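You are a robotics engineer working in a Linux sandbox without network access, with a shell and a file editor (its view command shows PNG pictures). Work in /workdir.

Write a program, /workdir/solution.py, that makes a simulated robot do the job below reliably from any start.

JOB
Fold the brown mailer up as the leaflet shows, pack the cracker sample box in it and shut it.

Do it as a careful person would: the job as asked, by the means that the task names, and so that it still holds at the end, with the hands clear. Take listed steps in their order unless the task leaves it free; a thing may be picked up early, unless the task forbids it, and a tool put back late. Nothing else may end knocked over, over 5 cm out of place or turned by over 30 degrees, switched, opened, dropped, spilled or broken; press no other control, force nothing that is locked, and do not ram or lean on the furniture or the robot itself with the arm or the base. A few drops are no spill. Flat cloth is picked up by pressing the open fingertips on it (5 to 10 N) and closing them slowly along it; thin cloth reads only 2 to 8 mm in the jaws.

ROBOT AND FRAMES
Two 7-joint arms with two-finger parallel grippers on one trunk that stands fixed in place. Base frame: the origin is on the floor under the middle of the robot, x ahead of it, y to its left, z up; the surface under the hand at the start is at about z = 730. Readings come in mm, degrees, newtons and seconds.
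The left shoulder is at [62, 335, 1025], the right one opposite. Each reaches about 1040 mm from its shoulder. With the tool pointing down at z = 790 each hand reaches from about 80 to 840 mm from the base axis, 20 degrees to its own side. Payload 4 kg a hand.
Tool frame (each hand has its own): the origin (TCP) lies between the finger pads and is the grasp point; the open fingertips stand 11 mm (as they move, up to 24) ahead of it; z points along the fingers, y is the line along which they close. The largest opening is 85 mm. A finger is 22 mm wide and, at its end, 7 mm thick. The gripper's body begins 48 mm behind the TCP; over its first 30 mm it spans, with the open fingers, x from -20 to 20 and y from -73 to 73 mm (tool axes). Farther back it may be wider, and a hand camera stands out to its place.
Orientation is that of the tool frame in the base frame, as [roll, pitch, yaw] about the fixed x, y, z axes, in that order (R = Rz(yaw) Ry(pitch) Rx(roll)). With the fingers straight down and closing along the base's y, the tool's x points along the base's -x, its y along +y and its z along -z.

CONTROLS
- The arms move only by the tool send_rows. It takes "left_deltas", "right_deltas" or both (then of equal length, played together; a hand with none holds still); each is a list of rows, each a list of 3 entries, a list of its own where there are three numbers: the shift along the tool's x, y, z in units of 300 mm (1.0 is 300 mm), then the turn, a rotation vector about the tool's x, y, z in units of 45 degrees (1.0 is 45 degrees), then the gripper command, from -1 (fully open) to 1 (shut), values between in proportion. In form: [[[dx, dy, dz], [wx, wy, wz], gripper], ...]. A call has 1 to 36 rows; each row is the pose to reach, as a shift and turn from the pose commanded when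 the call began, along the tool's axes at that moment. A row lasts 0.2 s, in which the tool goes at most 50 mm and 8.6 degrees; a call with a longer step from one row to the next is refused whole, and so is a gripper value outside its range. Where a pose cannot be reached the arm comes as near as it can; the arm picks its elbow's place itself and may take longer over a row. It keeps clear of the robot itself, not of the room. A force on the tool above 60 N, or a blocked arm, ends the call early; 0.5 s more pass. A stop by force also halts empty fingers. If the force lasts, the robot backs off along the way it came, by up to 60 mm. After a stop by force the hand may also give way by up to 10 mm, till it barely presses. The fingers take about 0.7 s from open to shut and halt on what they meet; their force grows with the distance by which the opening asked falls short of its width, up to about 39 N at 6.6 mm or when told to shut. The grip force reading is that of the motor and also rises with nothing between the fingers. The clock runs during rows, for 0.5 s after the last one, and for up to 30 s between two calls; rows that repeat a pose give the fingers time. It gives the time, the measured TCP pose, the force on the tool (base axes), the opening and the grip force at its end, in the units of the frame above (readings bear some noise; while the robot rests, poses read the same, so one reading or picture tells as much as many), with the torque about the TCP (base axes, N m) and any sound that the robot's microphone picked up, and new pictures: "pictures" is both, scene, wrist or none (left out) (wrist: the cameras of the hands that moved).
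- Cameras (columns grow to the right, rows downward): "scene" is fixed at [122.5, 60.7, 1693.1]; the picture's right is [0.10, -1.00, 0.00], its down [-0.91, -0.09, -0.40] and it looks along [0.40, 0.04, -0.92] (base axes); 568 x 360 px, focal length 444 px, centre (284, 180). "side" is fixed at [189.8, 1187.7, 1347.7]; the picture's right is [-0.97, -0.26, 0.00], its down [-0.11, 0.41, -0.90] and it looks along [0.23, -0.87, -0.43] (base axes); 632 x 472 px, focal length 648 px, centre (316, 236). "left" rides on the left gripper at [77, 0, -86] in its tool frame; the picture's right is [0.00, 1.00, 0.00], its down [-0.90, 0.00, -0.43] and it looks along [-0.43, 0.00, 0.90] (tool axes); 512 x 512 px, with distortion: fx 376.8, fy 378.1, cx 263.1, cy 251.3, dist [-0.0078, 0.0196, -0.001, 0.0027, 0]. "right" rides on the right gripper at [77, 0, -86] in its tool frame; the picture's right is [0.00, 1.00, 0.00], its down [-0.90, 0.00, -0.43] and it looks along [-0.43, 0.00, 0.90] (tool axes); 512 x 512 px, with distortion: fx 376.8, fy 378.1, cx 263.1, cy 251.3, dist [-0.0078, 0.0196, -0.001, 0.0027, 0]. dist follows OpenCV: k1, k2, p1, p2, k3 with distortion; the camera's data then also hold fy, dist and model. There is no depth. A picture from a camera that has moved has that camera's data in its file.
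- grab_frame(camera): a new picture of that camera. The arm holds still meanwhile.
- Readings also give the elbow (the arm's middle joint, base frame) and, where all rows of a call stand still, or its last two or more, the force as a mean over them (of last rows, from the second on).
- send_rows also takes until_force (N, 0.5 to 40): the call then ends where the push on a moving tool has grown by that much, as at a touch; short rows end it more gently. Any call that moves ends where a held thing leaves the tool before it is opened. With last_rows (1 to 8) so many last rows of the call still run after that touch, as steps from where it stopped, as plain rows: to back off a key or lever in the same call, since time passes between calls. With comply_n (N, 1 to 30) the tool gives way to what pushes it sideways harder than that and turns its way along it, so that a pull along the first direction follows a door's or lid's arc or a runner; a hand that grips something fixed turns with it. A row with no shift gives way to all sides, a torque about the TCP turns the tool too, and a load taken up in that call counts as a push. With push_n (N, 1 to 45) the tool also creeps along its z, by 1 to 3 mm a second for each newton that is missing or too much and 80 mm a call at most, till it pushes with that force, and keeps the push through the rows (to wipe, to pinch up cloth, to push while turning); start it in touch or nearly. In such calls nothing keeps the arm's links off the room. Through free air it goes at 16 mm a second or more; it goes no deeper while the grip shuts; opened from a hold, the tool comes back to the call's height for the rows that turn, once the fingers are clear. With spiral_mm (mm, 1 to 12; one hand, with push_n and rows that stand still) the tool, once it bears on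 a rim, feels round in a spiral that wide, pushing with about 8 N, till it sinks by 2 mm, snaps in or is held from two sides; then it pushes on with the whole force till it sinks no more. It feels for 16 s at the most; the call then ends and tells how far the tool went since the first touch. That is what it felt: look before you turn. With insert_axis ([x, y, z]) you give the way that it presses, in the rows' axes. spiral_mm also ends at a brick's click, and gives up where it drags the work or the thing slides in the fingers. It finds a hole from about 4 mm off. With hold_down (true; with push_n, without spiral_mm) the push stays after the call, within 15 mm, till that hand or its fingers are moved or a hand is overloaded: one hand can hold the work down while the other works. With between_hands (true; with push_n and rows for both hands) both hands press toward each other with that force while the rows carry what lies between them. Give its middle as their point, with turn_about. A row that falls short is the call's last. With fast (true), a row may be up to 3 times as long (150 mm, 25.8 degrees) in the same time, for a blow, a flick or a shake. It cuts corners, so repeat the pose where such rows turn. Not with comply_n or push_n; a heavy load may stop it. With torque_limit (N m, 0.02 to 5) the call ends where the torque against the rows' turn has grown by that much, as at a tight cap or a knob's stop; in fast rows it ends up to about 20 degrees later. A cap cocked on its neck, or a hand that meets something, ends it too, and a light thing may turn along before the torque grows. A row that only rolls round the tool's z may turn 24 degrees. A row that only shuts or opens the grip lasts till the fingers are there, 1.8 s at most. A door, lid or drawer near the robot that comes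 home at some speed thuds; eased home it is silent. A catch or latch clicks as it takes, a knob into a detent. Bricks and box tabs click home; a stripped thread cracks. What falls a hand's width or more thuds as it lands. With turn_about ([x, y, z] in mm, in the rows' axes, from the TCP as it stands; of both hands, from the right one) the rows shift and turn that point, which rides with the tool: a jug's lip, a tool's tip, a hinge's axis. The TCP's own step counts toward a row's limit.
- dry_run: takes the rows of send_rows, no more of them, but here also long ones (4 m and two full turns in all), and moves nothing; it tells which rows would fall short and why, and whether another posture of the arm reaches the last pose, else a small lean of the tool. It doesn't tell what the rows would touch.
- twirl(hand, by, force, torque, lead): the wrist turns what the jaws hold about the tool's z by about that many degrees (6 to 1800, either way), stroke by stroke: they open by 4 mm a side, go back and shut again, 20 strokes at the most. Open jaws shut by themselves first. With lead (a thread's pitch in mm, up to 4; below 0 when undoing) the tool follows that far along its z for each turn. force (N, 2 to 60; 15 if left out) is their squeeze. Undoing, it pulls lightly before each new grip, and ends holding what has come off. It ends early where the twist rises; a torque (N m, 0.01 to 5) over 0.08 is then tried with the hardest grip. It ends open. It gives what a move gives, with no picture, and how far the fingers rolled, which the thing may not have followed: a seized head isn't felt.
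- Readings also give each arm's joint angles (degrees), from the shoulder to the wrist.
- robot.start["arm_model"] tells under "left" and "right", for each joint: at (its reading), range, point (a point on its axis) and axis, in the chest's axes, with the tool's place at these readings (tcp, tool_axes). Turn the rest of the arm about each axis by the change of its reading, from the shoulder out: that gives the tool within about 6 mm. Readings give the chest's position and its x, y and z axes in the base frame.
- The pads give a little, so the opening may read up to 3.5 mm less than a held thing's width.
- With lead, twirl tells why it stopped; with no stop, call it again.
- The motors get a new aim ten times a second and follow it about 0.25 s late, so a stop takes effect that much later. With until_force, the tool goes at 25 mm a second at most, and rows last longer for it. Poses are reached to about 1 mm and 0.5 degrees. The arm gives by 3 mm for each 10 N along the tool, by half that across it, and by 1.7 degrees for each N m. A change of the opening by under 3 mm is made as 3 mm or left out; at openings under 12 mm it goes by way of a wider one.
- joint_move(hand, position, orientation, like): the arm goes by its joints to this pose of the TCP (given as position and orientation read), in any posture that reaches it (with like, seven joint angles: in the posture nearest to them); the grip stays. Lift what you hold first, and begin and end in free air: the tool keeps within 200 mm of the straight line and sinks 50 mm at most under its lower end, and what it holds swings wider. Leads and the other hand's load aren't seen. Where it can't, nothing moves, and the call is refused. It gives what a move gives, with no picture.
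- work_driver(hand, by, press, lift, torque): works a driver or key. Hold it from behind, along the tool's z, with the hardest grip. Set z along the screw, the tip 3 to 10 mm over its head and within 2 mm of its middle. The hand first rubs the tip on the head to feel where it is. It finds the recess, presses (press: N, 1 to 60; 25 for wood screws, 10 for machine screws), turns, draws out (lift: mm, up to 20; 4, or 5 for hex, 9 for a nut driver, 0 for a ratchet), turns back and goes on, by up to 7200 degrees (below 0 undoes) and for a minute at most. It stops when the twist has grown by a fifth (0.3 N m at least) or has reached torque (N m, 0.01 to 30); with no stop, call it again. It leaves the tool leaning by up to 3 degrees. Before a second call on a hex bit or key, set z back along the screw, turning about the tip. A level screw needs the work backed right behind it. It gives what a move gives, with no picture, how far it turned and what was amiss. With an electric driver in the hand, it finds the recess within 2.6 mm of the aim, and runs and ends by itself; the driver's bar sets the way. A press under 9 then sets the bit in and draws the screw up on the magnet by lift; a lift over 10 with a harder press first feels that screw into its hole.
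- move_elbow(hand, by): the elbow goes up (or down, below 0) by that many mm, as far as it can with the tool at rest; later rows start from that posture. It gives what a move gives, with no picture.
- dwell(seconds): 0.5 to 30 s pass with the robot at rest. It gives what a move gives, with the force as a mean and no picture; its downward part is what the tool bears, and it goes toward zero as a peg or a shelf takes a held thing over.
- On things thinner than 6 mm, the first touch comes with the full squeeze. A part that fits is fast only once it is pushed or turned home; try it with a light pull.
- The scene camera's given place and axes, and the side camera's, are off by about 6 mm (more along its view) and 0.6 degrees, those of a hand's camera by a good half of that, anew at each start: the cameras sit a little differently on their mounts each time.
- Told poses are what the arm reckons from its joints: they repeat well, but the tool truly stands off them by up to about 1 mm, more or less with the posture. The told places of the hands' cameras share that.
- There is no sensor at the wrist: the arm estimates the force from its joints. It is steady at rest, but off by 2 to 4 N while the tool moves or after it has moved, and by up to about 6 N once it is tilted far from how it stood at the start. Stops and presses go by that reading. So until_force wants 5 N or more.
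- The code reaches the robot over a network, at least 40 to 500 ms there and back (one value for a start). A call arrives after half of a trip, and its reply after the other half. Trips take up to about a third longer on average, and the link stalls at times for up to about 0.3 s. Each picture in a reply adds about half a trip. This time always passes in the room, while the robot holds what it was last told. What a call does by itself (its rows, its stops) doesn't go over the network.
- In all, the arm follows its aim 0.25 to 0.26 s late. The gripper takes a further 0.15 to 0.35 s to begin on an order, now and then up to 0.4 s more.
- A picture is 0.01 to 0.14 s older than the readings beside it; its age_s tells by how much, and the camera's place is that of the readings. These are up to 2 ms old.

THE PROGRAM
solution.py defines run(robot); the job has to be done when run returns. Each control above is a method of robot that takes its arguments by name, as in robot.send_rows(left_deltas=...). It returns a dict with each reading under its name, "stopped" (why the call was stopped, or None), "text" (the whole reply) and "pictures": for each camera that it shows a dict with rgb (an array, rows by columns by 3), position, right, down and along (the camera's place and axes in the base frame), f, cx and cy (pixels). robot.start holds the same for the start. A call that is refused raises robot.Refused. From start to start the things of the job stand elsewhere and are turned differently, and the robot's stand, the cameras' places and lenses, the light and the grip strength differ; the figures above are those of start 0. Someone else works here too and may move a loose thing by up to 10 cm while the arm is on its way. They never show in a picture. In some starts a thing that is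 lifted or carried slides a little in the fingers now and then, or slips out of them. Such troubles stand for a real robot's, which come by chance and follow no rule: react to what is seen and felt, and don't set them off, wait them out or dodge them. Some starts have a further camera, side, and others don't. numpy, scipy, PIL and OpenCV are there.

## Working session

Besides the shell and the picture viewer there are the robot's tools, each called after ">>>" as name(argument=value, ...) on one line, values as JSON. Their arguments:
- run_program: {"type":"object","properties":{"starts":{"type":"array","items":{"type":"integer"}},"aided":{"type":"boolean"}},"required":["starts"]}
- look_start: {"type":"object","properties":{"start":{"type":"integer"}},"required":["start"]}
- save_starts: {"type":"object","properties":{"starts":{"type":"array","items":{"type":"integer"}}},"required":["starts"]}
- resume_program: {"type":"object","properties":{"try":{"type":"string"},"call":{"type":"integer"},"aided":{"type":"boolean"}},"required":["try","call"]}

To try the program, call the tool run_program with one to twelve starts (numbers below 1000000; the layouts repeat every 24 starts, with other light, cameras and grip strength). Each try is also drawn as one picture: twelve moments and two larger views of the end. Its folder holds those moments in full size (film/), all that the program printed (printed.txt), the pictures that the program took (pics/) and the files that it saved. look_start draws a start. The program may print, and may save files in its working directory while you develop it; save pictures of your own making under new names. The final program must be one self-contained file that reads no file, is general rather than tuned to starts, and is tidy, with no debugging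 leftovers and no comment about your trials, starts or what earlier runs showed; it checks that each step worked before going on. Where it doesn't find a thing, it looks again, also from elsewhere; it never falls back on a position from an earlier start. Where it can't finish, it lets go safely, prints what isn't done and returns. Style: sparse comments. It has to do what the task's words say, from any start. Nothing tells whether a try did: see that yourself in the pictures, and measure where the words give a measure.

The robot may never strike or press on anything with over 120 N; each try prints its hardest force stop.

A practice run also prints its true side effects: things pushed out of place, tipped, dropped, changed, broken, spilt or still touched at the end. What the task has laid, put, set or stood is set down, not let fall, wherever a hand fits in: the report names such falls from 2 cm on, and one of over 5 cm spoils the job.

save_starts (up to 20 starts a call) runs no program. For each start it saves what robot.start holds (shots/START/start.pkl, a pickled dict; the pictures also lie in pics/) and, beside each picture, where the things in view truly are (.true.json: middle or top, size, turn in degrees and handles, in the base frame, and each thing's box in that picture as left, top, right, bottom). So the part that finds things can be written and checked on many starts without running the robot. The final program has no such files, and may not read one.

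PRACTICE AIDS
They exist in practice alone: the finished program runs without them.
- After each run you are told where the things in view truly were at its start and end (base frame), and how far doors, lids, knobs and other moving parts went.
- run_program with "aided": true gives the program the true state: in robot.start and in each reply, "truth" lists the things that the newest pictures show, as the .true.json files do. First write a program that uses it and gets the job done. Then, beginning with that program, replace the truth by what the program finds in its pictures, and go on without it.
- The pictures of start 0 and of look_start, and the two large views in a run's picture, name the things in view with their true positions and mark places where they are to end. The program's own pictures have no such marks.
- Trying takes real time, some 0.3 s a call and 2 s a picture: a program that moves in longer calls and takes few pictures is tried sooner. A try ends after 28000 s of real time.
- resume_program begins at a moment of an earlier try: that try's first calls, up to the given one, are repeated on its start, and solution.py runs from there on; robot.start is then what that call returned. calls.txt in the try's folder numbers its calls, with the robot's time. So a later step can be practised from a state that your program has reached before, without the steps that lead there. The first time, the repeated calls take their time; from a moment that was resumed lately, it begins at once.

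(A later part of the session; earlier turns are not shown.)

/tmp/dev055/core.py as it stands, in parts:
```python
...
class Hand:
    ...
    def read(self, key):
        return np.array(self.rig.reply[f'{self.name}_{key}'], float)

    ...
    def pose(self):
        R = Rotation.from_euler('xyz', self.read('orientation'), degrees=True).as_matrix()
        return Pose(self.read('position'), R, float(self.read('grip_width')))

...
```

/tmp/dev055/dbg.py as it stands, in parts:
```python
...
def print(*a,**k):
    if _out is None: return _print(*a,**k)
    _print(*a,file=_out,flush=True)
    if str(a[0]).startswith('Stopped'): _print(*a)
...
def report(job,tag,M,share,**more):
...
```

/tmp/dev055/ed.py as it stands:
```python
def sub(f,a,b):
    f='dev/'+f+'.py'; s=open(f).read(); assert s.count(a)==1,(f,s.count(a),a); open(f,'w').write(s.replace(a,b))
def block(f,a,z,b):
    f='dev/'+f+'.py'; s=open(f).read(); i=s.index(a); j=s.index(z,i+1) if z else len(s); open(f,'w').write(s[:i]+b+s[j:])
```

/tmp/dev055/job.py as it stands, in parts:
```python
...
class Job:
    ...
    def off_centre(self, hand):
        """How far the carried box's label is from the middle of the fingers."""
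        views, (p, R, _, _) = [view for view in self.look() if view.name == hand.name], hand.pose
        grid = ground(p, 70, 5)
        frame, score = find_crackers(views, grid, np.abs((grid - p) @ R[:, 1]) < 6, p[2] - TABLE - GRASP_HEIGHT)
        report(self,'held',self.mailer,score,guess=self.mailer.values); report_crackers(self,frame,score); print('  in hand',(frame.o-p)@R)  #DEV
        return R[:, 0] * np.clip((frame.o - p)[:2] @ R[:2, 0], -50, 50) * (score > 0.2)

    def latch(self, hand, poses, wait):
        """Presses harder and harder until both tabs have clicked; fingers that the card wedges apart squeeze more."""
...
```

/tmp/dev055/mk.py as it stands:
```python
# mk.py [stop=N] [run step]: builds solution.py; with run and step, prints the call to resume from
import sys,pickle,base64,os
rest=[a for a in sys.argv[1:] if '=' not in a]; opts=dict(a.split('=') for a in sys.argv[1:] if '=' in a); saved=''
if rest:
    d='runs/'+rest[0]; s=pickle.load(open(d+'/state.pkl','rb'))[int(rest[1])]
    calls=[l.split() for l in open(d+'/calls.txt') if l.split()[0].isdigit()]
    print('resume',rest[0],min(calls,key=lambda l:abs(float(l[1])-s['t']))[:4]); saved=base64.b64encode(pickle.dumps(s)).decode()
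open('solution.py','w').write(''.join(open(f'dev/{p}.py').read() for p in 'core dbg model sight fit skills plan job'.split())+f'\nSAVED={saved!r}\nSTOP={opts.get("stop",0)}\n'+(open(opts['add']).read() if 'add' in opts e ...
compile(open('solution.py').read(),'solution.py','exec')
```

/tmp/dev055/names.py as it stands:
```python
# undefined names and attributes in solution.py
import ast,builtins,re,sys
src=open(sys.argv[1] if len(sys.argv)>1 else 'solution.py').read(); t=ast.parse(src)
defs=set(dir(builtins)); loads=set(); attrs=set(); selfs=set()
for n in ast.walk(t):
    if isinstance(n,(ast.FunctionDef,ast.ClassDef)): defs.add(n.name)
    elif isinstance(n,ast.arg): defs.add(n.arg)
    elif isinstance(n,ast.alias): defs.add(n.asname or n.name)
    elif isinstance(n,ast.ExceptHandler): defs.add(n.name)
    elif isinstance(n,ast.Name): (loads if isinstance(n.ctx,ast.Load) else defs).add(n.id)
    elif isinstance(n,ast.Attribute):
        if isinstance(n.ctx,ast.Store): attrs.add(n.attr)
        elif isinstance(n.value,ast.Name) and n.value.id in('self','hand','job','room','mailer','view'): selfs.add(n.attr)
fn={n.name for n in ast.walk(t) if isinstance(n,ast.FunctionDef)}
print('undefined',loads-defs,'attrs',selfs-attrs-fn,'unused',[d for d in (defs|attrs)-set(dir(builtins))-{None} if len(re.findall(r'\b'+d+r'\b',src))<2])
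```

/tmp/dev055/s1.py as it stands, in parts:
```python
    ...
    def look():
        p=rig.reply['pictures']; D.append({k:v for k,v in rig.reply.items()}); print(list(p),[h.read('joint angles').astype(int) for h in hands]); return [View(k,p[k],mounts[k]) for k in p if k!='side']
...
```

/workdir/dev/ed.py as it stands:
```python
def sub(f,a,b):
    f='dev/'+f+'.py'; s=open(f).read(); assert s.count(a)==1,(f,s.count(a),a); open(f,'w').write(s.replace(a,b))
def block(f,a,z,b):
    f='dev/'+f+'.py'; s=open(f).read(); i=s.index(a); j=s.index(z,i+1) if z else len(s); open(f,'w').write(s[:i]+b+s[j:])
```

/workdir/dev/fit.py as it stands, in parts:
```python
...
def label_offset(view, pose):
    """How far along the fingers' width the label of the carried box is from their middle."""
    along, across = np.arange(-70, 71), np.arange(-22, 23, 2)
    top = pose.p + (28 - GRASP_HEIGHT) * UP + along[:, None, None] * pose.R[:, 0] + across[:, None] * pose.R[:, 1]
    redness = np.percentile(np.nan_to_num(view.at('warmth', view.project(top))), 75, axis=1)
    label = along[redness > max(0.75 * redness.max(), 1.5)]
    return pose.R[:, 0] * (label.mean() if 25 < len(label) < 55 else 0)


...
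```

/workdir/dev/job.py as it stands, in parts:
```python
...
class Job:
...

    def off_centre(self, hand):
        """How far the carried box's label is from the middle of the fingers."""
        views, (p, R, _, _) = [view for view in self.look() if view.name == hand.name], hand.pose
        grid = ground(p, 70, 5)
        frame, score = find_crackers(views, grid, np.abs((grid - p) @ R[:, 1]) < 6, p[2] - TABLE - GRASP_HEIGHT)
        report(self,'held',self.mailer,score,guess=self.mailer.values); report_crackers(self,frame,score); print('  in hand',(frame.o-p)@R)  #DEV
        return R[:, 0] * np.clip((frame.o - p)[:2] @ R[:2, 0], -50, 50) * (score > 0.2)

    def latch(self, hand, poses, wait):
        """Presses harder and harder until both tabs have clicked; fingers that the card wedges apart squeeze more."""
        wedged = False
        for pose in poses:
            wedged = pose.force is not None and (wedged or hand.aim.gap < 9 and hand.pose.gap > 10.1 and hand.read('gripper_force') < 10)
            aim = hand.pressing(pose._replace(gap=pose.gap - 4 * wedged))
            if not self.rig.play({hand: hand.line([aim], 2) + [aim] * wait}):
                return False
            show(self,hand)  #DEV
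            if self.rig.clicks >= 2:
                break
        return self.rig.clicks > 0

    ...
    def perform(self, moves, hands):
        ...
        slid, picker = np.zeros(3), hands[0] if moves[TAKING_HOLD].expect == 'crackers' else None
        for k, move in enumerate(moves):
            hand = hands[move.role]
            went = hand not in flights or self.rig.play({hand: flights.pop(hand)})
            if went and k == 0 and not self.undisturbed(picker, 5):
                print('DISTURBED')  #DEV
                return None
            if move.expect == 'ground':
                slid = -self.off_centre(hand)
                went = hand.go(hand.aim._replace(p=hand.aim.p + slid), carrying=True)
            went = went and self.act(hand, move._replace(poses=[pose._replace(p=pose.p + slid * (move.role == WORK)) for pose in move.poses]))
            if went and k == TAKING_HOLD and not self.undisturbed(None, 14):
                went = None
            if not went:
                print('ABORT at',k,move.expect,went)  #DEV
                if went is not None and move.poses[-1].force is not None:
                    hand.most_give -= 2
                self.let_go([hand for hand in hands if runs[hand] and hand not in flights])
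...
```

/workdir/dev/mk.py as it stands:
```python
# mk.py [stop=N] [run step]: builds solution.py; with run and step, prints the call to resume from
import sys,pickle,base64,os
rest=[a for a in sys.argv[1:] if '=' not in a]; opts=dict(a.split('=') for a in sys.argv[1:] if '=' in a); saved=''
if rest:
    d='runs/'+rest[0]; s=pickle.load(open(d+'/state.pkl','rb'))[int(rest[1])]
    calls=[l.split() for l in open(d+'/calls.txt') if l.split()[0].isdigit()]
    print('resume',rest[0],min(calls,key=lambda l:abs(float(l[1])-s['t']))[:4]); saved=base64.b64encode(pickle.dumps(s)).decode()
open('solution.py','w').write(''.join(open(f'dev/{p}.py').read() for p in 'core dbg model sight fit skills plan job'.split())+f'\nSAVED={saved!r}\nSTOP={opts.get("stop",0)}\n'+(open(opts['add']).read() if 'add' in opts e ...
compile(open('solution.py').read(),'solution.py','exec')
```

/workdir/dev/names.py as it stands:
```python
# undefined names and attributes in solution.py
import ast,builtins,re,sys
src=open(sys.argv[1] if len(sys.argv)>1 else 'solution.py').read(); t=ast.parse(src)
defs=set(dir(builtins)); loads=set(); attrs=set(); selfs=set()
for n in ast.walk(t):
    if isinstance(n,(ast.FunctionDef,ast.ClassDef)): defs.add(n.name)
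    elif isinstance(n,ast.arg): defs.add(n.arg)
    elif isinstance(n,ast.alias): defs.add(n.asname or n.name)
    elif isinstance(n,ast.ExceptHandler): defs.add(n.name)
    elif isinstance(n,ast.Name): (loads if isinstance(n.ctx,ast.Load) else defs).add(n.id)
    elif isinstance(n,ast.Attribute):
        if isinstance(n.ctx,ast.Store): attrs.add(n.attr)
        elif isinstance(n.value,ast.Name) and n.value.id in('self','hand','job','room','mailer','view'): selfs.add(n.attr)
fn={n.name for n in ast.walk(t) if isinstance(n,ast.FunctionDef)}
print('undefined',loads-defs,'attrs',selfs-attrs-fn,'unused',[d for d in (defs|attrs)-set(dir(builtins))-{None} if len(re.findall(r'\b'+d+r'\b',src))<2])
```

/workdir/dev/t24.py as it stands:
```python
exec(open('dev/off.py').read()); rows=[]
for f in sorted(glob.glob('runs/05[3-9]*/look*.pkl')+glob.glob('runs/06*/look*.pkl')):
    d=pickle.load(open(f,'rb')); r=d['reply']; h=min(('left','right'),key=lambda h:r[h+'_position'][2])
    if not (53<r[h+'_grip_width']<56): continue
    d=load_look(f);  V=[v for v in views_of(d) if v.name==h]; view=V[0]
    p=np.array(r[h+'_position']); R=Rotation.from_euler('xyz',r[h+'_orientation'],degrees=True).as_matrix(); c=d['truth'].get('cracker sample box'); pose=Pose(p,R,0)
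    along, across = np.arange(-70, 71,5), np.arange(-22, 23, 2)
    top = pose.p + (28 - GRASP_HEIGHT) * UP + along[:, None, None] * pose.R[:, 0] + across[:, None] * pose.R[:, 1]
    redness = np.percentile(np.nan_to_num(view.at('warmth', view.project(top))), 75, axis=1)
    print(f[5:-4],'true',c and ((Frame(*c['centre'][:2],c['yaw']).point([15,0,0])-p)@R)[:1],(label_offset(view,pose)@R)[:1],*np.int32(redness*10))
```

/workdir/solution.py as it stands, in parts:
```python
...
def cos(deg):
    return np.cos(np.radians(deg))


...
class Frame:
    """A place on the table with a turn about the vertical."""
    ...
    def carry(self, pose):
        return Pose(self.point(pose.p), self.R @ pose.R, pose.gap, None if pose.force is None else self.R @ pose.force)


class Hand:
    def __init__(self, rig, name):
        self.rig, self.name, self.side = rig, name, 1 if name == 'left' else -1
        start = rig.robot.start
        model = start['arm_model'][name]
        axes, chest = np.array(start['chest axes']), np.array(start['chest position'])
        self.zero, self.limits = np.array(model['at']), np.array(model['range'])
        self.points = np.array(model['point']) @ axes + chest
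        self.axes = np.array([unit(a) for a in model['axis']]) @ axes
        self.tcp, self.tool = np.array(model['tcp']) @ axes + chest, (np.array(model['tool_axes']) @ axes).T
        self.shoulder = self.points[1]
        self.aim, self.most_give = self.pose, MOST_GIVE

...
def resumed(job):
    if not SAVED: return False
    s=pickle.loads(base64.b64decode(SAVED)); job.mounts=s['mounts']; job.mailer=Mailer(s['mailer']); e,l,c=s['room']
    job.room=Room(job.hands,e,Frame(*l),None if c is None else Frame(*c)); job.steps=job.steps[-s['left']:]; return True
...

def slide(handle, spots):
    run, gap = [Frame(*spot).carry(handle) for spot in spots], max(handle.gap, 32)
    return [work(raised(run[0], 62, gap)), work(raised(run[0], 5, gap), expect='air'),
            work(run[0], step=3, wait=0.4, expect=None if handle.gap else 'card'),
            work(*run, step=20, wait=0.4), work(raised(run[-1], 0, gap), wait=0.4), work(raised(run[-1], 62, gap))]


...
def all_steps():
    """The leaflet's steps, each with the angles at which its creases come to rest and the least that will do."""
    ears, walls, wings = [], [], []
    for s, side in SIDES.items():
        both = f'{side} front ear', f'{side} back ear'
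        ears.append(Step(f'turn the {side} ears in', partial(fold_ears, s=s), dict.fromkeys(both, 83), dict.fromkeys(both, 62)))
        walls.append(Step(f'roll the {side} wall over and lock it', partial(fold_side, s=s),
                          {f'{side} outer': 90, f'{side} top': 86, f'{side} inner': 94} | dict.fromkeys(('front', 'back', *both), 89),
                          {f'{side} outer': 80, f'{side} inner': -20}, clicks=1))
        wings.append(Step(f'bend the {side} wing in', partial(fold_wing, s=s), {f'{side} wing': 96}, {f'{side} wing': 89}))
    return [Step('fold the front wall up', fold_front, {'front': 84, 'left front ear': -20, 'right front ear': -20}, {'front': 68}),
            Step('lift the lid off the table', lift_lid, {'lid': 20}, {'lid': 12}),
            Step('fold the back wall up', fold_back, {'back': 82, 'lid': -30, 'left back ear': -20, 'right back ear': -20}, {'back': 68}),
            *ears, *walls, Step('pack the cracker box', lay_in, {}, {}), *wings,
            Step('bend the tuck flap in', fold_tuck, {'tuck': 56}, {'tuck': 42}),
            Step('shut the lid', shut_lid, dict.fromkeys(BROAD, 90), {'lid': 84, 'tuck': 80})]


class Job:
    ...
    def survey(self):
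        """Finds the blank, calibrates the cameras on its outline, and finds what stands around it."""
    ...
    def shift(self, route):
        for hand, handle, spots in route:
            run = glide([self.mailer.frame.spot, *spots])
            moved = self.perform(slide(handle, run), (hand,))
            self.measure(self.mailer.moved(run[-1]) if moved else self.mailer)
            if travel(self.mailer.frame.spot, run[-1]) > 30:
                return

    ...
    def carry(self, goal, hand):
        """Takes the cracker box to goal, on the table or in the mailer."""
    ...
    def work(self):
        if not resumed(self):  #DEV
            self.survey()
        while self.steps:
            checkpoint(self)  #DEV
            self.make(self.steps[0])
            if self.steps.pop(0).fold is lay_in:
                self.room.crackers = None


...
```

```bash
cd /workdir && export OMP_NUM_THREADS=1 OPENBLAS_NUM_THREADS=1; python3 - <<'E'
exec(open('dev/ed.py').read())
sub('fit','''    label = along[redness > max(0.75 * redness.max(), 1.5)]
    return pose.R[:, 0] * (label.mean() if 25 < len(label) < 55 else 0)
''','''    label = np.convolve(redness, np.ones(41) / 41, 'same')
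    return pose.R[:, 0] * along[label.argmax()] * (label.max() > 1.3)
''')
block('job','    def off_centre(','    def latch(','')
sub('job','''                slid = -self.off_centre(hand)
''','''                slid = -label_offset(next(view for view in self.look() if view.name == hand.name), hand.pose)
                report(self,'held',self.mailer,0,guess=self.mailer.values); print('  in hand',-slid@hand.pose.R)  #DEV
''')
E
python3 dev/t24.py | cut -c1-45
```

```text
055_start109/look46 true [-2.2] [-2.] 0 3 3 3
055_start109/look47 true [-1.5] [-2.] 0 2 2 2
055_start135/look42 true [-4.1] [-3.] 0 6 1 1
055_start135/look43 true [-3.6] [-3.] 0 1 1 1
055_start235/look10 true [0.6] [1.] 0 0 0 0 0
055_start235/look11 true [0.4] [1.] 0 3 2 3 1
055_start235/look47 true [1.1] [1.] 0 0 1 1 1
055_start235/look48 true [0.8] [1.] 0 0 1 0 0
055_start260/look51 true [-3.] [0.] 0 7 7 7 5
055_start260/look52 true [-3.2] [1.] 0 0 0 0 
055_start285/look36 true [-2.4] [-1.] 2 2 2 2
055_start285/look37 true [-2.2] [-1.] 1 1 2 2
055_start310/look36 true [-1.7] [0.] 0 8 8 9 
055_start310/look37 true [-2.4] [0.] 0 2 2 2 
055_start339/look39 true [-1.1] [1.] 0 0 0 0 
055_start339/look40 true [-1.8] [1.] 0 0 0 0 
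055_start83/look46 true [0.] [0.] 1 1 1 1 1 1
055_start83/look47 true [-0.6] [-1.] 0 -1 -1 
```

```bash
cd /workdir && export OMP_NUM_THREADS=1 OPENBLAS_NUM_THREADS=1; python3 - <<'E'
exec(open('dev/ed.py').read())
sub('core',"self.zero, self.limits = np.array(model['at']), np.array(model['range'])","self.zero = np.array(model['at'])")
sub('skills','''def slide(handle, spots):
    run, gap = [Frame(*spot).carry(handle) for spot in spots], max(handle.gap, 32)
''','''def slide(mailer, handle, spots):
    leaning = 0 if mailer['right outer'] > 60 else 70 * abs(cos(mailer['front']))
    run, gap = [Frame(*spot).carry(handle) for spot in spots], handle.gap or 32 + leaning
''')
sub('job',"slide(handle, run)","slide(self.mailer, handle, run)")
sub('job',"dict.fromkeys(both, 83), dict.fromkeys(both, 62)))","\n                         dict.fromkeys(both, 83) | {'front': 79}, dict.fromkeys(both, 62)))")
sub('job',"partial(fold_ears, s=s), \n","partial(fold_ears, s=s),\n")
E
cat > dev/final.py <<'E'
import re,sys
src=''.join(open(f'dev/{p}.py').read() for p in 'core model sight fit skills plan job'.split())
src=src.replace("        if not resumed(self):  #DEV\n            self.survey()\n","        self.survey()\n")
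src=''.join(l for l in src.splitlines(True) if '#DEV' not in l)
compile(src,'s','exec'); open(sys.argv[1] if len(sys.argv)>1 else 'solution.py','w').write(src)
E
python3 dev/final.py /tmp/final.py; python3 dev/names.py /tmp/final.py; wc /tmp/final.py; python3 dev/mk.py; python3 dev/names.py; ls runs | wc -l; du -sh runs
```

```text
undefined set() attrs {'min'} unused ['__getitem__']
 1404  9229 74202 /tmp/final.py
undefined set() attrs {'min'} unused ['__getitem__']
94
4.0G	runs
```

>>> run_program(starts=[366,391,417,432,457,484,509,538,566,599], aided=true)

```text
start 366: the program ran to its end; ended at 1122 s after 508 calls; force stops 1, the hardest at 60 N; side effects: none; picture: runs/056_start366/film.png
truly, at the start (base frame, mm): brown mailer middle [328.0, 171.0, 731.0], turned -97.0 degrees; cracker sample box middle [387.0, -169.0, 744.0], turned 165.0 degrees; brown mailer inside top [332.0, 170.0, 733.0], turned -97.0 degrees; brown mailer right lid wing middle [491.0, 45.0, 731.0], turned to 0.0 degrees (shut 90.0, open 0.0); brown mailer right back ear middle [400.0, 39.0, 731.0], turned to 0.0 degrees (shut 90.0, open 0.0); brown mailer right inner wall middle [307.0, -12.0, 731.0], turned to 0.0 degrees (shut 90.0, open 0.0); brown mailer right wall top middle [310.0, 17.0, 731.0], turned to 0.0 degrees (shut 90.0, open 0.0); brown mailer right outer wall middle [313.0, 46.0, 731.0], turned to 0.0 degrees (shut 90.0, open 0.0); brown mailer lid middle [501.0, 151.0, 731.0], turned to -0.0 degrees (shut 90.0, open 0.0); brown mailer back wall middle [415.0, 160.0, 731.0], turned to -0.0 degrees (shut 90.0, open 0.0); brown mailer left lid wing middle [515.0, 256.0, 731.0], turned to 0.0 degrees (shut 90.0, open 0.0); brown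 mailer left back ear middle [428.0, 282.0, 731.0], turned to 0.0 degrees (shut 90.0, open 0.0); brown mailer tuck flap middle [583.0, 141.0, 731.0], turned to -0.0 degrees (shut 90.0, open 0.0); brown mailer left inner wall middle [349.0, 354.0, 731.0], turned to 0.0 degrees (shut 90.0, open 0.0); brown mailer left wall top middle [345.0, 324.0, 731.0], turned to 0.0 degrees (shut 90.0, open 0.0); brown mailer left outer wall middle [342.0, 295.0, 731.0], turned to 0.0 degrees (shut 90.0, open 0.0)
truly, at the end (base frame, mm): brown mailer middle [492.0, 63.0, 731.0], turned 130.0 degrees; cracker sample box middle [482.0, 77.0, 747.0], turned -49.0 degrees; brown mailer inside top [489.0, 61.0, 733.0], turned 130.0 degrees; brown mailer right wall top middle [431.0, 137.0, 785.0], turned to 79.4 degrees (shut 90.0, open 0.0); brown mailer right front ear middle [458.0, 159.0, 757.0], turned to 89.5 degrees (shut 90.0, open 0.0); brown mailer right lid wing middle [438.0, 130.0, 763.0], turned to 95.3 degrees (shut 90.0, open 0.0); brown mailer right inner wall middle [434.0, 134.0, 760.0], turned to 99.7 degrees (shut 90.0, open 0.0); brown mailer right outer wall middle [429.0, 139.0, 758.0], turned to 89.6 degrees (shut 90.0, open 0.0); brown mailer left wall top middle [553.0, -10.0, 785.0], turned to 78.5 degrees (shut 90.0, open 0.0); brown mailer lid middle [492.0, 63.0, 782.0], turned to 90.8 degrees (shut 90.0, open 0.0); brown mailer right back ear middle [405.0, 115.0, 756.0], turned to 89.6 degrees (shut 90.0, open 0.0); brown mailer left back ear middle [526.0, -32.0, 756.0], turned to 89.6 degrees (shut 90.0, open 0.0); brown mailer front wall middle [540.0, 103.0, 758.0], turned to 89.0 degrees (shut 90.0, open 0.0); brown mailer tuck flap middle [537.0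, 101.0, 757.0], turned to 88.7 degrees (shut 90.0, open 0.0); brown mailer left lid wing middle [547.0, -2.0, 763.0], turned to 93.8 degrees (shut 90.0, open 0.0); brown mailer left inner wall middle [550.0, -7.0, 760.0], turned to 100.6 degrees (shut 90.0, open 0.0)
truly, parts that move: brown mailer right lid wing turns from 90 (shut) to 0 (open) degrees: 0 at the start, -0.3 to 165.2 on the way, 95.3 at the end; brown mailer right back ear turns from 90 (shut) to 0 (open) degrees: 0 at the start, -68.4 to 146.5 on the way, 89.6 at the end; brown mailer right inner wall turns from 90 (shut) to 0 (open) degrees: 0 at the start, 0 to 122.5 on the way, 99.7 at the end; brown mailer right wall top turns from 90 (shut) to 0 (open) degrees: 0 at the start, -4.9 to 81.5 on the way, 79.4 at the end; brown mailer right outer wall turns from 90 (shut) to 0 (open) degrees: 0 at the start, 0 to 94.1 on the way, 89.6 at the end; brown mailer lid turns from 90 (shut) to 0 (open) degrees: -0 at the start, -68.7 to 90.8 on the way, 90.8 at the end; brown mailer back wall turns from 90 (shut) to 0 (open) degrees: -0 at the start, -0 to 157.8 on the way, 91.4 at the end; brown mailer left lid wing turns from 90 (shut) to 0 (open) degrees: 0 at the start, -1.4 to 162.3 on the way, 93.8 at the end

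start 391: the program ran to its end; ended at 902 s after 423 calls; force stops 0; side effects: none; picture: runs/056_start391/film.png
truly, at the start (base frame, mm): brown mailer middle [592.0, 5.0, 731.0], turned -68.0 degrees; cracker sample box middle [527.0, -300.0, 744.0], turned 114.0 degrees; brown mailer inside top [595.0, 7.0, 733.0], turned -68.0 degrees; brown mailer left wall top middle [532.0, 148.0, 731.0], turned to 0.0 degrees (shut 90.0, open 0.0); brown mailer left inner wall middle [521.0, 176.0, 731.0], turned to 0.0 degrees (shut 90.0, open 0.0); brown mailer left outer wall middle [544.0, 121.0, 731.0], turned to 0.0 degrees (shut 90.0, open 0.0); brown mailer left front ear middle [465.0, 85.0, 731.0], turned to -0.0 degrees (shut 90.0, open 0.0); brown mailer right front ear middle [558.0, -141.0, 731.0], turned to -0.0 degrees (shut 90.0, open 0.0); brown mailer left back ear middle [625.0, 151.0, 731.0], turned to 0.0 degrees (shut 90.0, open 0.0); brown mailer right inner wall middle [662.0, -165.0, 731.0], turned to 0.0 degrees (shut 90.0, open 0.0); brown mailer right wall top middle [651.0, -138.0, 731.0], turned to 0.0 degrees (shut 90.0, open 0.0); brown mailer front wall middle [510.0, -28.0, 731.0], turned to 0.0 degrees (shut 90.0, open 0.0); brown mailer right outer wall middle [639.0, -110.0, 731.0], turned to 0.0 degrees (shut 90.0, open 0.0); brown mailer back wall middle [673.0, 39.0, 731.0], turned to -0.0 degrees (shut 90.0, open 0.0); brown mailer left lid wing middle [714.0, 171.0, 731.0], turned to 0.0 degrees (shut 90.0, open 0.0); mailer leaflet middle [746.0, -389.0, 863.0], turned -150.0 degrees
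truly, at the end (base frame, mm): brown mailer middle [492.0, -61.0, 731.0], turned 51.0 degrees; cracker sample box middle [503.0, -51.0, 747.0], turned -129.0 degrees; brown mailer inside top [489.0, -58.0, 733.0], turned 51.0 degrees; brown mailer left wall top middle [432.0, -134.0, 785.0], turned to 78.6 degrees (shut 90.0, open 0.0); brown mailer left front ear middle [459.0, -156.0, 757.0], turned to 89.5 degrees (shut 90.0, open 0.0); brown mailer left lid wing middle [438.0, -128.0, 763.0], turned to 90.9 degrees (shut 90.0, open 0.0); brown mailer left inner wall middle [434.0, -131.0, 760.0], turned to 100.4 degrees (shut 90.0, open 0.0); brown mailer left outer wall middle [430.0, -137.0, 758.0], turned to 89.6 degrees (shut 90.0, open 0.0); brown mailer right wall top middle [552.0, 13.0, 785.0], turned to 85.7 degrees (shut 90.0, open 0.0); brown mailer lid middle [492.0, -60.0, 782.0], turned to 90.8 degrees (shut 90.0, open 0.0); brown mailer left back ear middle [406.0, -113.0, 756.0], turned to 89.6 degrees (shut 90.0, open 0.0); brown mailer right back ear middle [526.0, 34.0, 756.0], turned to 89.5 degrees (shut 90.0, open 0.0); brown mailer front wall middle [540.0, -100.0, 758.0], turned to 89.0 degrees (shut 90.0, open 0.0); brown mailer tuck flap middle [538.0, -98.0, 757.0], turned to 88.7 degrees (shut 90.0, open 0.0); brown mailer right lid wing middle [547.0, 5.0, 763.0], turned to 93.2 degrees (shut 90.0, open 0.0); brown mailer right outer wall middle [554.0, 16.0, 758.0], turned to 89.5 degrees (shut 90.0, open 0.0)
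truly, parts that move: brown mailer left wall top turns from 90 (shut) to 0 (open) degrees: 0 at the start, 0 to 80.5 on the way, 78.6 at the end; brown mailer left inner wall turns from 90 (shut) to 0 (open) degrees: 0 at the start, 0 to 140.9 on the way, 100.4 at the end; brown mailer left outer wall turns from 90 (shut) to 0 (open) degrees: 0 at the start, 0 to 90.6 on the way, 89.6 at the end; brown mailer left front ear turns from 90 (shut) to 0 (open) degrees: -0 at the start, -51.1 to 153.5 on the way, 89.5 at the end; brown mailer right front ear turns from 90 (shut) to 0 (open) degrees: -0 at the start, -51.1 to 156.9 on the way, 89.5 at the end; brown mailer left back ear turns from 90 (shut) to 0 (open) degrees: 0 at the start, -59.3 to 143.1 on the way, 89.6 at the end; brown mailer right inner wall turns from 90 (shut) to 0 (open) degrees: 0 at the start, 0 to 127.2 on the way, 93.5 at the end; brown mailer right wall top turns from 90 (shut) to 0 (open) degrees: 0 at the start, 0 to 87.5 on the way, 85.7 at the end

start 417: the program ran to its end; ended at 1156 s after 479 calls; force stops 0; side effects: none; picture: runs/056_start417/film.png
truly, at the start (base frame, mm): brown mailer middle [625.0, -137.0, 731.0], turned -56.0 degrees; cracker sample box middle [498.0, -302.0, 744.0], turned 136.0 degrees; brown mailer inside top [628.0, -135.0, 733.0], turned -56.0 degrees; brown mailer left inner wall middle [523.0, 16.0, 731.0], turned to 0.0 degrees (shut 90.0, open 0.0); brown mailer left wall top middle [539.0, -9.0, 731.0], turned to 0.0 degrees (shut 90.0, open 0.0); brown mailer left front ear middle [485.0, -84.0, 731.0], turned to -0.0 degrees (shut 90.0, open 0.0); brown mailer left outer wall middle [555.0, -33.0, 731.0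], turned to 0.0 degrees (shut 90.0, open 0.0); brown mailer left back ear middle [629.0, 12.0, 731.0], turned to 0.0 degrees (shut 90.0, open 0.0); brown mailer front wall middle [552.0, -186.0, 731.0], turned to 0.0 degrees (shut 90.0, open 0.0); brown mailer left lid wing middle [712.0, 49.0, 731.0], turned to 0.0 degrees (shut 90.0, open 0.0); brown mailer back wall middle [698.0, -88.0, 731.0], turned to -0.0 degrees (shut 90.0, open 0.0); mailer leaflet middle [740.0, -426.0, 863.0], turned -153.0 degrees; brown mailer lid middle [770.0, -40.0, 731.0], turned to 0.0 degrees (shut 90.0, open 0.0); brown mailer right front ear middle [621.0, -287.0, 731.0], turned to -0.0 degrees (shut 90.0, open 0.0); brown mailer right outer wall middle [694.0, -241.0, 731.0], turned to 0.0 degrees (shut 90.0, open 0.0); brown mailer right back ear middle [765.0, -191.0, 731.0], turned to 0.0 degrees (shut 90.0, open 0.0)
truly, at the end (base frame, mm): brown mailer middle [492.0, -60.0, 731.0], turned 50.0 degrees; cracker sample box middle [502.0, -50.0, 747.0], turned -130.0 degrees; brown mailer inside top [489.0, -57.0, 733.0], turned 50.0 degrees; brown mailer left wall top middle [431.0, -133.0, 785.0], turned to 78.6 degrees (shut 90.0, open 0.0); brown mailer left front ear middle [458.0, -155.0, 757.0], turned to 89.5 degrees (shut 90.0, open 0.0); brown mailer left lid wing middle [438.0, -126.0, 763.0], turned to 95.7 degrees (shut 90.0, open 0.0); brown mailer left inner wall middle [433.0, -130.0, 760.0], turned to 100.5 degrees (shut 90.0, open 0.0); brown mailer left outer wall middle [429.0, -135.0, 758.0], turned to 89.6 degrees (shut 90.0, open 0.0); brown mailer right wall top middle [553.0, 13.0, 785.0], turned to 83.9 degrees (shut 90.0, open 0.0); brown mailer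 lid middle [491.0, -60.0, 782.0], turned to 90.8 degrees (shut 90.0, open 0.0); brown mailer left back ear middle [405.0, -111.0, 756.0], turned to 89.6 degrees (shut 90.0, open 0.0); brown mailer right back ear middle [527.0, 35.0, 756.0], turned to 89.6 degrees (shut 90.0, open 0.0); brown mailer front wall middle [539.0, -99.0, 758.0], turned to 89.1 degrees (shut 90.0, open 0.0); brown mailer tuck flap middle [537.0, -97.0, 757.0], turned to 88.7 degrees (shut 90.0, open 0.0); brown mailer right lid wing middle [547.0, 5.0, 763.0], turned to 94.4 degrees (shut 90.0, open 0.0); brown mailer right inner wall middle [550.0, 11.0, 759.0], turned to 95.3 degrees (shut 90.0, open 0.0)
truly, parts that move: brown mailer left inner wall turns from 90 (shut) to 0 (open) degrees: 0 at the start, 0 to 140.9 on the way, 100.5 at the end; brown mailer left wall top turns from 90 (shut) to 0 (open) degrees: 0 at the start, 0 to 80.3 on the way, 78.6 at the end; brown mailer left front ear turns from 90 (shut) to 0 (open) degrees: -0 at the start, -54.1 to 152.6 on the way, 89.5 at the end; brown mailer left outer wall turns from 90 (shut) to 0 (open) degrees: 0 at the start, 0 to 90.6 on the way, 89.6 at the end; brown mailer left back ear turns from 90 (shut) to 0 (open) degrees: 0 at the start, -60.8 to 143.8 on the way, 89.6 at the end; brown mailer front wall turns from 90 (shut) to 0 (open) degrees: 0 at the start, 0 to 153.4 on the way, 89.1 at the end; brown mailer left lid wing turns from 90 (shut) to 0 (open) degrees: 0 at the start, 0 to 165.8 on the way, 95.7 at the end; brown mailer back wall turns from 90 (shut) to 0 (open) degrees: -0 at the start, -0 to 155.7 on the way, 91.4 at the end

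start 432: the program ran to its end; ended at 887 s after 440 calls; force stops 0; side effects: none; picture: runs/056_start432/film.png
truly, at the start (base frame, mm): brown mailer middle [466.0, 148.0, 731.0], turned 38.0 degrees; cracker sample box middle [438.0, -148.0, 744.0], turned 147.0 degrees; brown mailer inside top [464.0, 151.0, 733.0], turned 38.0 degrees; brown mailer right lid wing middle [441.0, 352.0, 731.0], turned to 0.0 degrees (shut 90.0, open 0.0); brown mailer right back ear middle [509.0, 292.0, 731.0], turned to 0.0 degrees (shut 90.0, open 0.0); brown mailer lid middle [359.0, 285.0, 731.0], turned to -0.0 degrees (shut 90.0, open 0.0); brown mailer right wall top middle [588.0, 244.0, 731.0], turned to 0.0 degrees (shut 90.0, open 0.0); brown mailer right outer wall middle [565.0, 225.0, 731.0], turned to 0.0 degrees (shut 90.0, open 0.0); brown mailer right inner wall middle [611.0, 262.0, 731.0], turned to 0.0 degrees (shut 90.0, open 0.0); brown mailer back wall middle [412.0, 217.0, 731.0], turned to -0.0 degrees (shut 90.0, open 0.0); brown mailer tuck flap middle [308.0, 350.0, 731.0], turned to -0.0 degrees (shut 90.0, open 0.0); brown mailer left front ear middle [424.0, 4.0, 731.0], turned to -0.0 degrees (shut 90.0, open 0.0); brown mailer right front ear middle [616.0, 155.0, 731.0], turned to -0.0 degrees (shut 90.0, open 0.0); brown mailer front wall middle [521.0, 79.0, 731.0], turned to 0.0 degrees (shut 90.0, open 0.0); brown mailer left wall top middle [345.0, 52.0, 731.0], turned to 0.0 degrees (shut 90.0, open 0.0); brown mailer left outer wall middle [368.0, 71.0, 731.0], turned to 0.0 degrees (shut 90.0, open 0.0)
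truly, at the end (base frame, mm): brown mailer middle [491.0, 60.0, 731.0], turned 130.0 degrees; cracker sample box middle [486.0, 73.0, 747.0], turned -51.0 degrees; brown mailer inside top [488.0, 58.0, 733.0], turned 130.0 degrees; brown mailer right wall top middle [430.0, 134.0, 785.0], turned to 80.8 degrees (shut 90.0, open 0.0); brown mailer right front ear middle [457.0, 156.0, 757.0], turned to 89.5 degrees (shut 90.0, open 0.0); brown mailer right lid wing middle [436.0, 128.0, 763.0], turned to 91.2 degrees (shut 90.0, open 0.0); brown mailer right outer wall middle [428.0, 136.0, 758.0], turned to 89.5 degrees (shut 90.0, open 0.0); brown mailer right inner wall middle [432.0, 131.0, 760.0], turned to 98.4 degrees (shut 90.0, open 0.0); brown mailer left wall top middle [551.0, -13.0, 785.0], turned to 78.5 degrees (shut 90.0, open 0.0); brown mailer lid middle [490.0, 60.0, 782.0], turned to 90.8 degrees (shut 90.0, open 0.0); brown mailer right back ear middle [404.0, 112.0, 756.0], turned to 89.6 degrees (shut 90.0, open 0.0); brown mailer left back ear middle [525.0, -35.0, 756.0], turned to 89.6 degrees (shut 90.0, open 0.0); brown mailer front wall middle [538.0, 100.0, 758.0], turned to 89.1 degrees (shut 90.0, open 0.0); brown mailer tuck flap middle [536.0, 98.0, 757.0], turned to 88.7 degrees (shut 90.0, open 0.0); brown mailer left lid wing middle [546.0, -5.0, 763.0], turned to 93.7 degrees (shut 90.0, open 0.0); brown mailer left inner wall middle [549.0, -10.0, 760.0], turned to 100.5 degrees (shut 90.0, open 0.0)
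truly, parts that move: brown mailer right lid wing turns from 90 (shut) to 0 (open) degrees: 0 at the start, -0.7 to 160.8 on the way, 91.2 at the end; brown mailer right back ear turns from 90 (shut) to 0 (open) degrees: 0 at the start, -61.8 to 148.4 on the way, 89.6 at the end; brown mailer lid turns from 90 (shut) to 0 (open) degrees: -0 at the start, -66.2 to 90.8 on the way, 90.8 at the end; brown mailer right wall top turns from 90 (shut) to 0 (open) degrees: 0 at the start, -1.6 to 82.5 on the way, 80.8 at the end; brown mailer right outer wall turns from 90 (shut) to 0 (open) degrees: 0 at the start, 0 to 92.3 on the way, 89.5 at the end; brown mailer right inner wall turns from 90 (shut) to 0 (open) degrees: 0 at the start, 0 to 124.1 on the way, 98.4 at the end; brown mailer back wall turns from 90 (shut) to 0 (open) degrees: -0 at the start, -0 to 155.9 on the way, 91.4 at the end; brown mailer tuck flap turns from 90 (shut) to 0 (open) degrees: -0 at the start, -8.6 to 142.3 on the way, 88.7 at the end

start 457: the program ran to its end; ended at 886 s after 449 calls; force stops 0; side effects: none; picture: runs/056_start457/film.png
truly, at the start (base frame, mm): brown mailer middle [609.0, 257.0, 731.0], turned -125.0 degrees; cracker sample box middle [427.0, -13.0, 744.0], turned -50.0 degrees; brown mailer inside top [613.0, 255.0, 733.0], turned -125.0 degrees; brown mailer left front ear middle [608.0, 407.0, 731.0], turned to -0.0 degrees (shut 90.0, open 0.0); brown mailer front wall middle [537.0, 307.0, 731.0], turned to 0.0 degrees (shut 90.0, open 0.0); brown mailer left inner wall middle [714.0, 409.0, 731.0], turned to 0.0 degrees (shut 90.0, open 0.0); brown mailer left wall top middle [698.0, 384.0, 731.0], turned to 0.0 degrees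 (shut 90.0, open 0.0); brown mailer left outer wall middle [681.0, 360.0, 731.0], turned to 0.0 degrees (shut 90.0, open 0.0); brown mailer right inner wall middle [504.0, 106.0, 731.0], turned to 0.0 degrees (shut 90.0, open 0.0); brown mailer right wall top middle [521.0, 130.0, 731.0], turned to 0.0 degrees (shut 90.0, open 0.0); brown mailer right outer wall middle [538.0, 155.0, 731.0], turned to 0.0 degrees (shut 90.0, open 0.0); brown mailer right front ear middle [468.0, 206.0, 731.0], turned to -0.0 degrees (shut 90.0, open 0.0); brown mailer left back ear middle [750.0, 308.0, 731.0], turned to 0.0 degrees (shut 90.0, open 0.0); brown mailer right back ear middle [611.0, 107.0, 731.0], turned to 0.0 degrees (shut 90.0, open 0.0)
truly, at the end (base frame, mm): brown mailer middle [520.0, 153.0, 731.0], turned 141.0 degrees; cracker sample box middle [532.0, 145.0, 747.0], turned 139.0 degrees; brown mailer inside top [518.0, 150.0, 733.0], turned 141.0 degrees; brown mailer right wall top middle [447.0, 214.0, 785.0], turned to 84.8 degrees (shut 90.0, open 0.0); brown mailer right front ear middle [469.0, 240.0, 757.0], turned to 89.5 degrees (shut 90.0, open 0.0); brown mailer right lid wing middle [455.0, 208.0, 763.0], turned to 95.0 degrees (shut 90.0, open 0.0); brown mailer right outer wall middle [444.0, 216.0, 758.0], turned to 89.5 degrees (shut 90.0, open 0.0); brown mailer right inner wall middle [450.0, 211.0, 759.0], turned to 94.4 degrees (shut 90.0, open 0.0); brown mailer lid middle [520.0, 153.0, 782.0], turned to 90.8 degrees (shut 90.0, open 0.0); brown mailer right back ear middle [425.0, 188.0, 756.0], turned to 89.6 degrees (shut 90.0, open 0.0); brown mailer front wall middle [560.0, 201.0, 758.0], turned to 89.0 degrees (shut 90.0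, open 0.0); brown mailer tuck flap middle [558.0, 199.0, 757.0], turned to 88.8 degrees (shut 90.0, open 0.0); brown mailer left wall top middle [594.0, 93.0, 785.0], turned to 78.9 degrees (shut 90.0, open 0.0); brown mailer back wall middle [482.0, 106.0, 758.0], turned to 91.4 degrees (shut 90.0, open 0.0); brown mailer left back ear middle [572.0, 67.0, 756.0], turned to 89.6 degrees (shut 90.0, open 0.0); brown mailer left lid wing middle [587.0, 99.0, 763.0], turned to 93.7 degrees (shut 90.0, open 0.0)
truly, parts that move: brown mailer left front ear turns from 90 (shut) to 0 (open) degrees: -0 at the start, -53.4 to 150.7 on the way, 89.5 at the end; brown mailer front wall turns from 90 (shut) to 0 (open) degrees: 0 at the start, 0 to 153.2 on the way, 89 at the end; brown mailer left inner wall turns from 90 (shut) to 0 (open) degrees: 0 at the start, 0 to 140.5 on the way, 100.2 at the end; brown mailer left wall top turns from 90 (shut) to 0 (open) degrees: 0 at the start, 0 to 80.6 on the way, 78.9 at the end; brown mailer left outer wall turns from 90 (shut) to 0 (open) degrees: 0 at the start, 0 to 90.6 on the way, 89.6 at the end; brown mailer right inner wall turns from 90 (shut) to 0 (open) degrees: 0 at the start, 0 to 125.9 on the way, 94.4 at the end; brown mailer right wall top turns from 90 (shut) to 0 (open) degrees: 0 at the start, -0.1 to 86.6 on the way, 84.8 at the end; brown mailer right outer wall turns from 90 (shut) to 0 (open) degrees: 0 at the start, 0 to 90.9 on the way, 89.5 at the end

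start 484: the program ran to its end; ended at 850 s after 450 calls; force stops 0; side effects: none; picture: runs/056_start484/film.png
truly, at the start (base frame, mm): brown mailer middle [621.0, 185.0, 731.0], turned 103.0 degrees; cracker sample box middle [360.0, -91.0, 744.0], turned -33.0 degrees; brown mailer inside top [618.0, 184.0, 733.0], turned 103.0 degrees; brown mailer right inner wall middle [580.0, 364.0, 731.0], turned to 0.0 degrees (shut 90.0, open 0.0); brown mailer right back ear middle [509.0, 284.0, 731.0], turned to 0.0 degrees (shut 90.0, open 0.0); brown mailer right wall top middle [587.0, 336.0, 731.0], turned to 0.0 degrees (shut 90.0, open 0.0); brown mailer left back ear middle [564.0, 47.0, 731.0], turned to 0.0 degrees (shut 90.0, open 0.0); brown mailer left lid wing middle [474.0, 42.0, 731.0], turned to 0.0 degrees (shut 90.0, open 0.0); brown mailer right outer wall middle [593.0, 307.0, 731.0], turned to 0.0 degrees (shut 90.0, open 0.0); brown mailer left inner wall middle [663.0, 6.0, 731.0], turned to 0.0 degrees (shut 90.0, open 0.0); brown mailer left wall top middle [656.0, 34.0, 731.0], turned to 0.0 degrees (shut 90.0, open 0.0); brown mailer right lid wing middle [426.0, 249.0, 731.0], turned to 0.0 degrees (shut 90.0, open 0.0); brown mailer left outer wall middle [650.0, 63.0, 731.0], turned to 0.0 degrees (shut 90.0, open 0.0); brown mailer right front ear middle [678.0, 323.0, 731.0], turned to -0.0 degrees (shut 90.0, open 0.0); brown mailer back wall middle [536.0, 165.0, 731.0], turned to -0.0 degrees (shut 90.0, open 0.0); brown mailer lid middle [451.0, 146.0, 731.0], turned to -0.0 degrees (shut 90.0, open 0.0)
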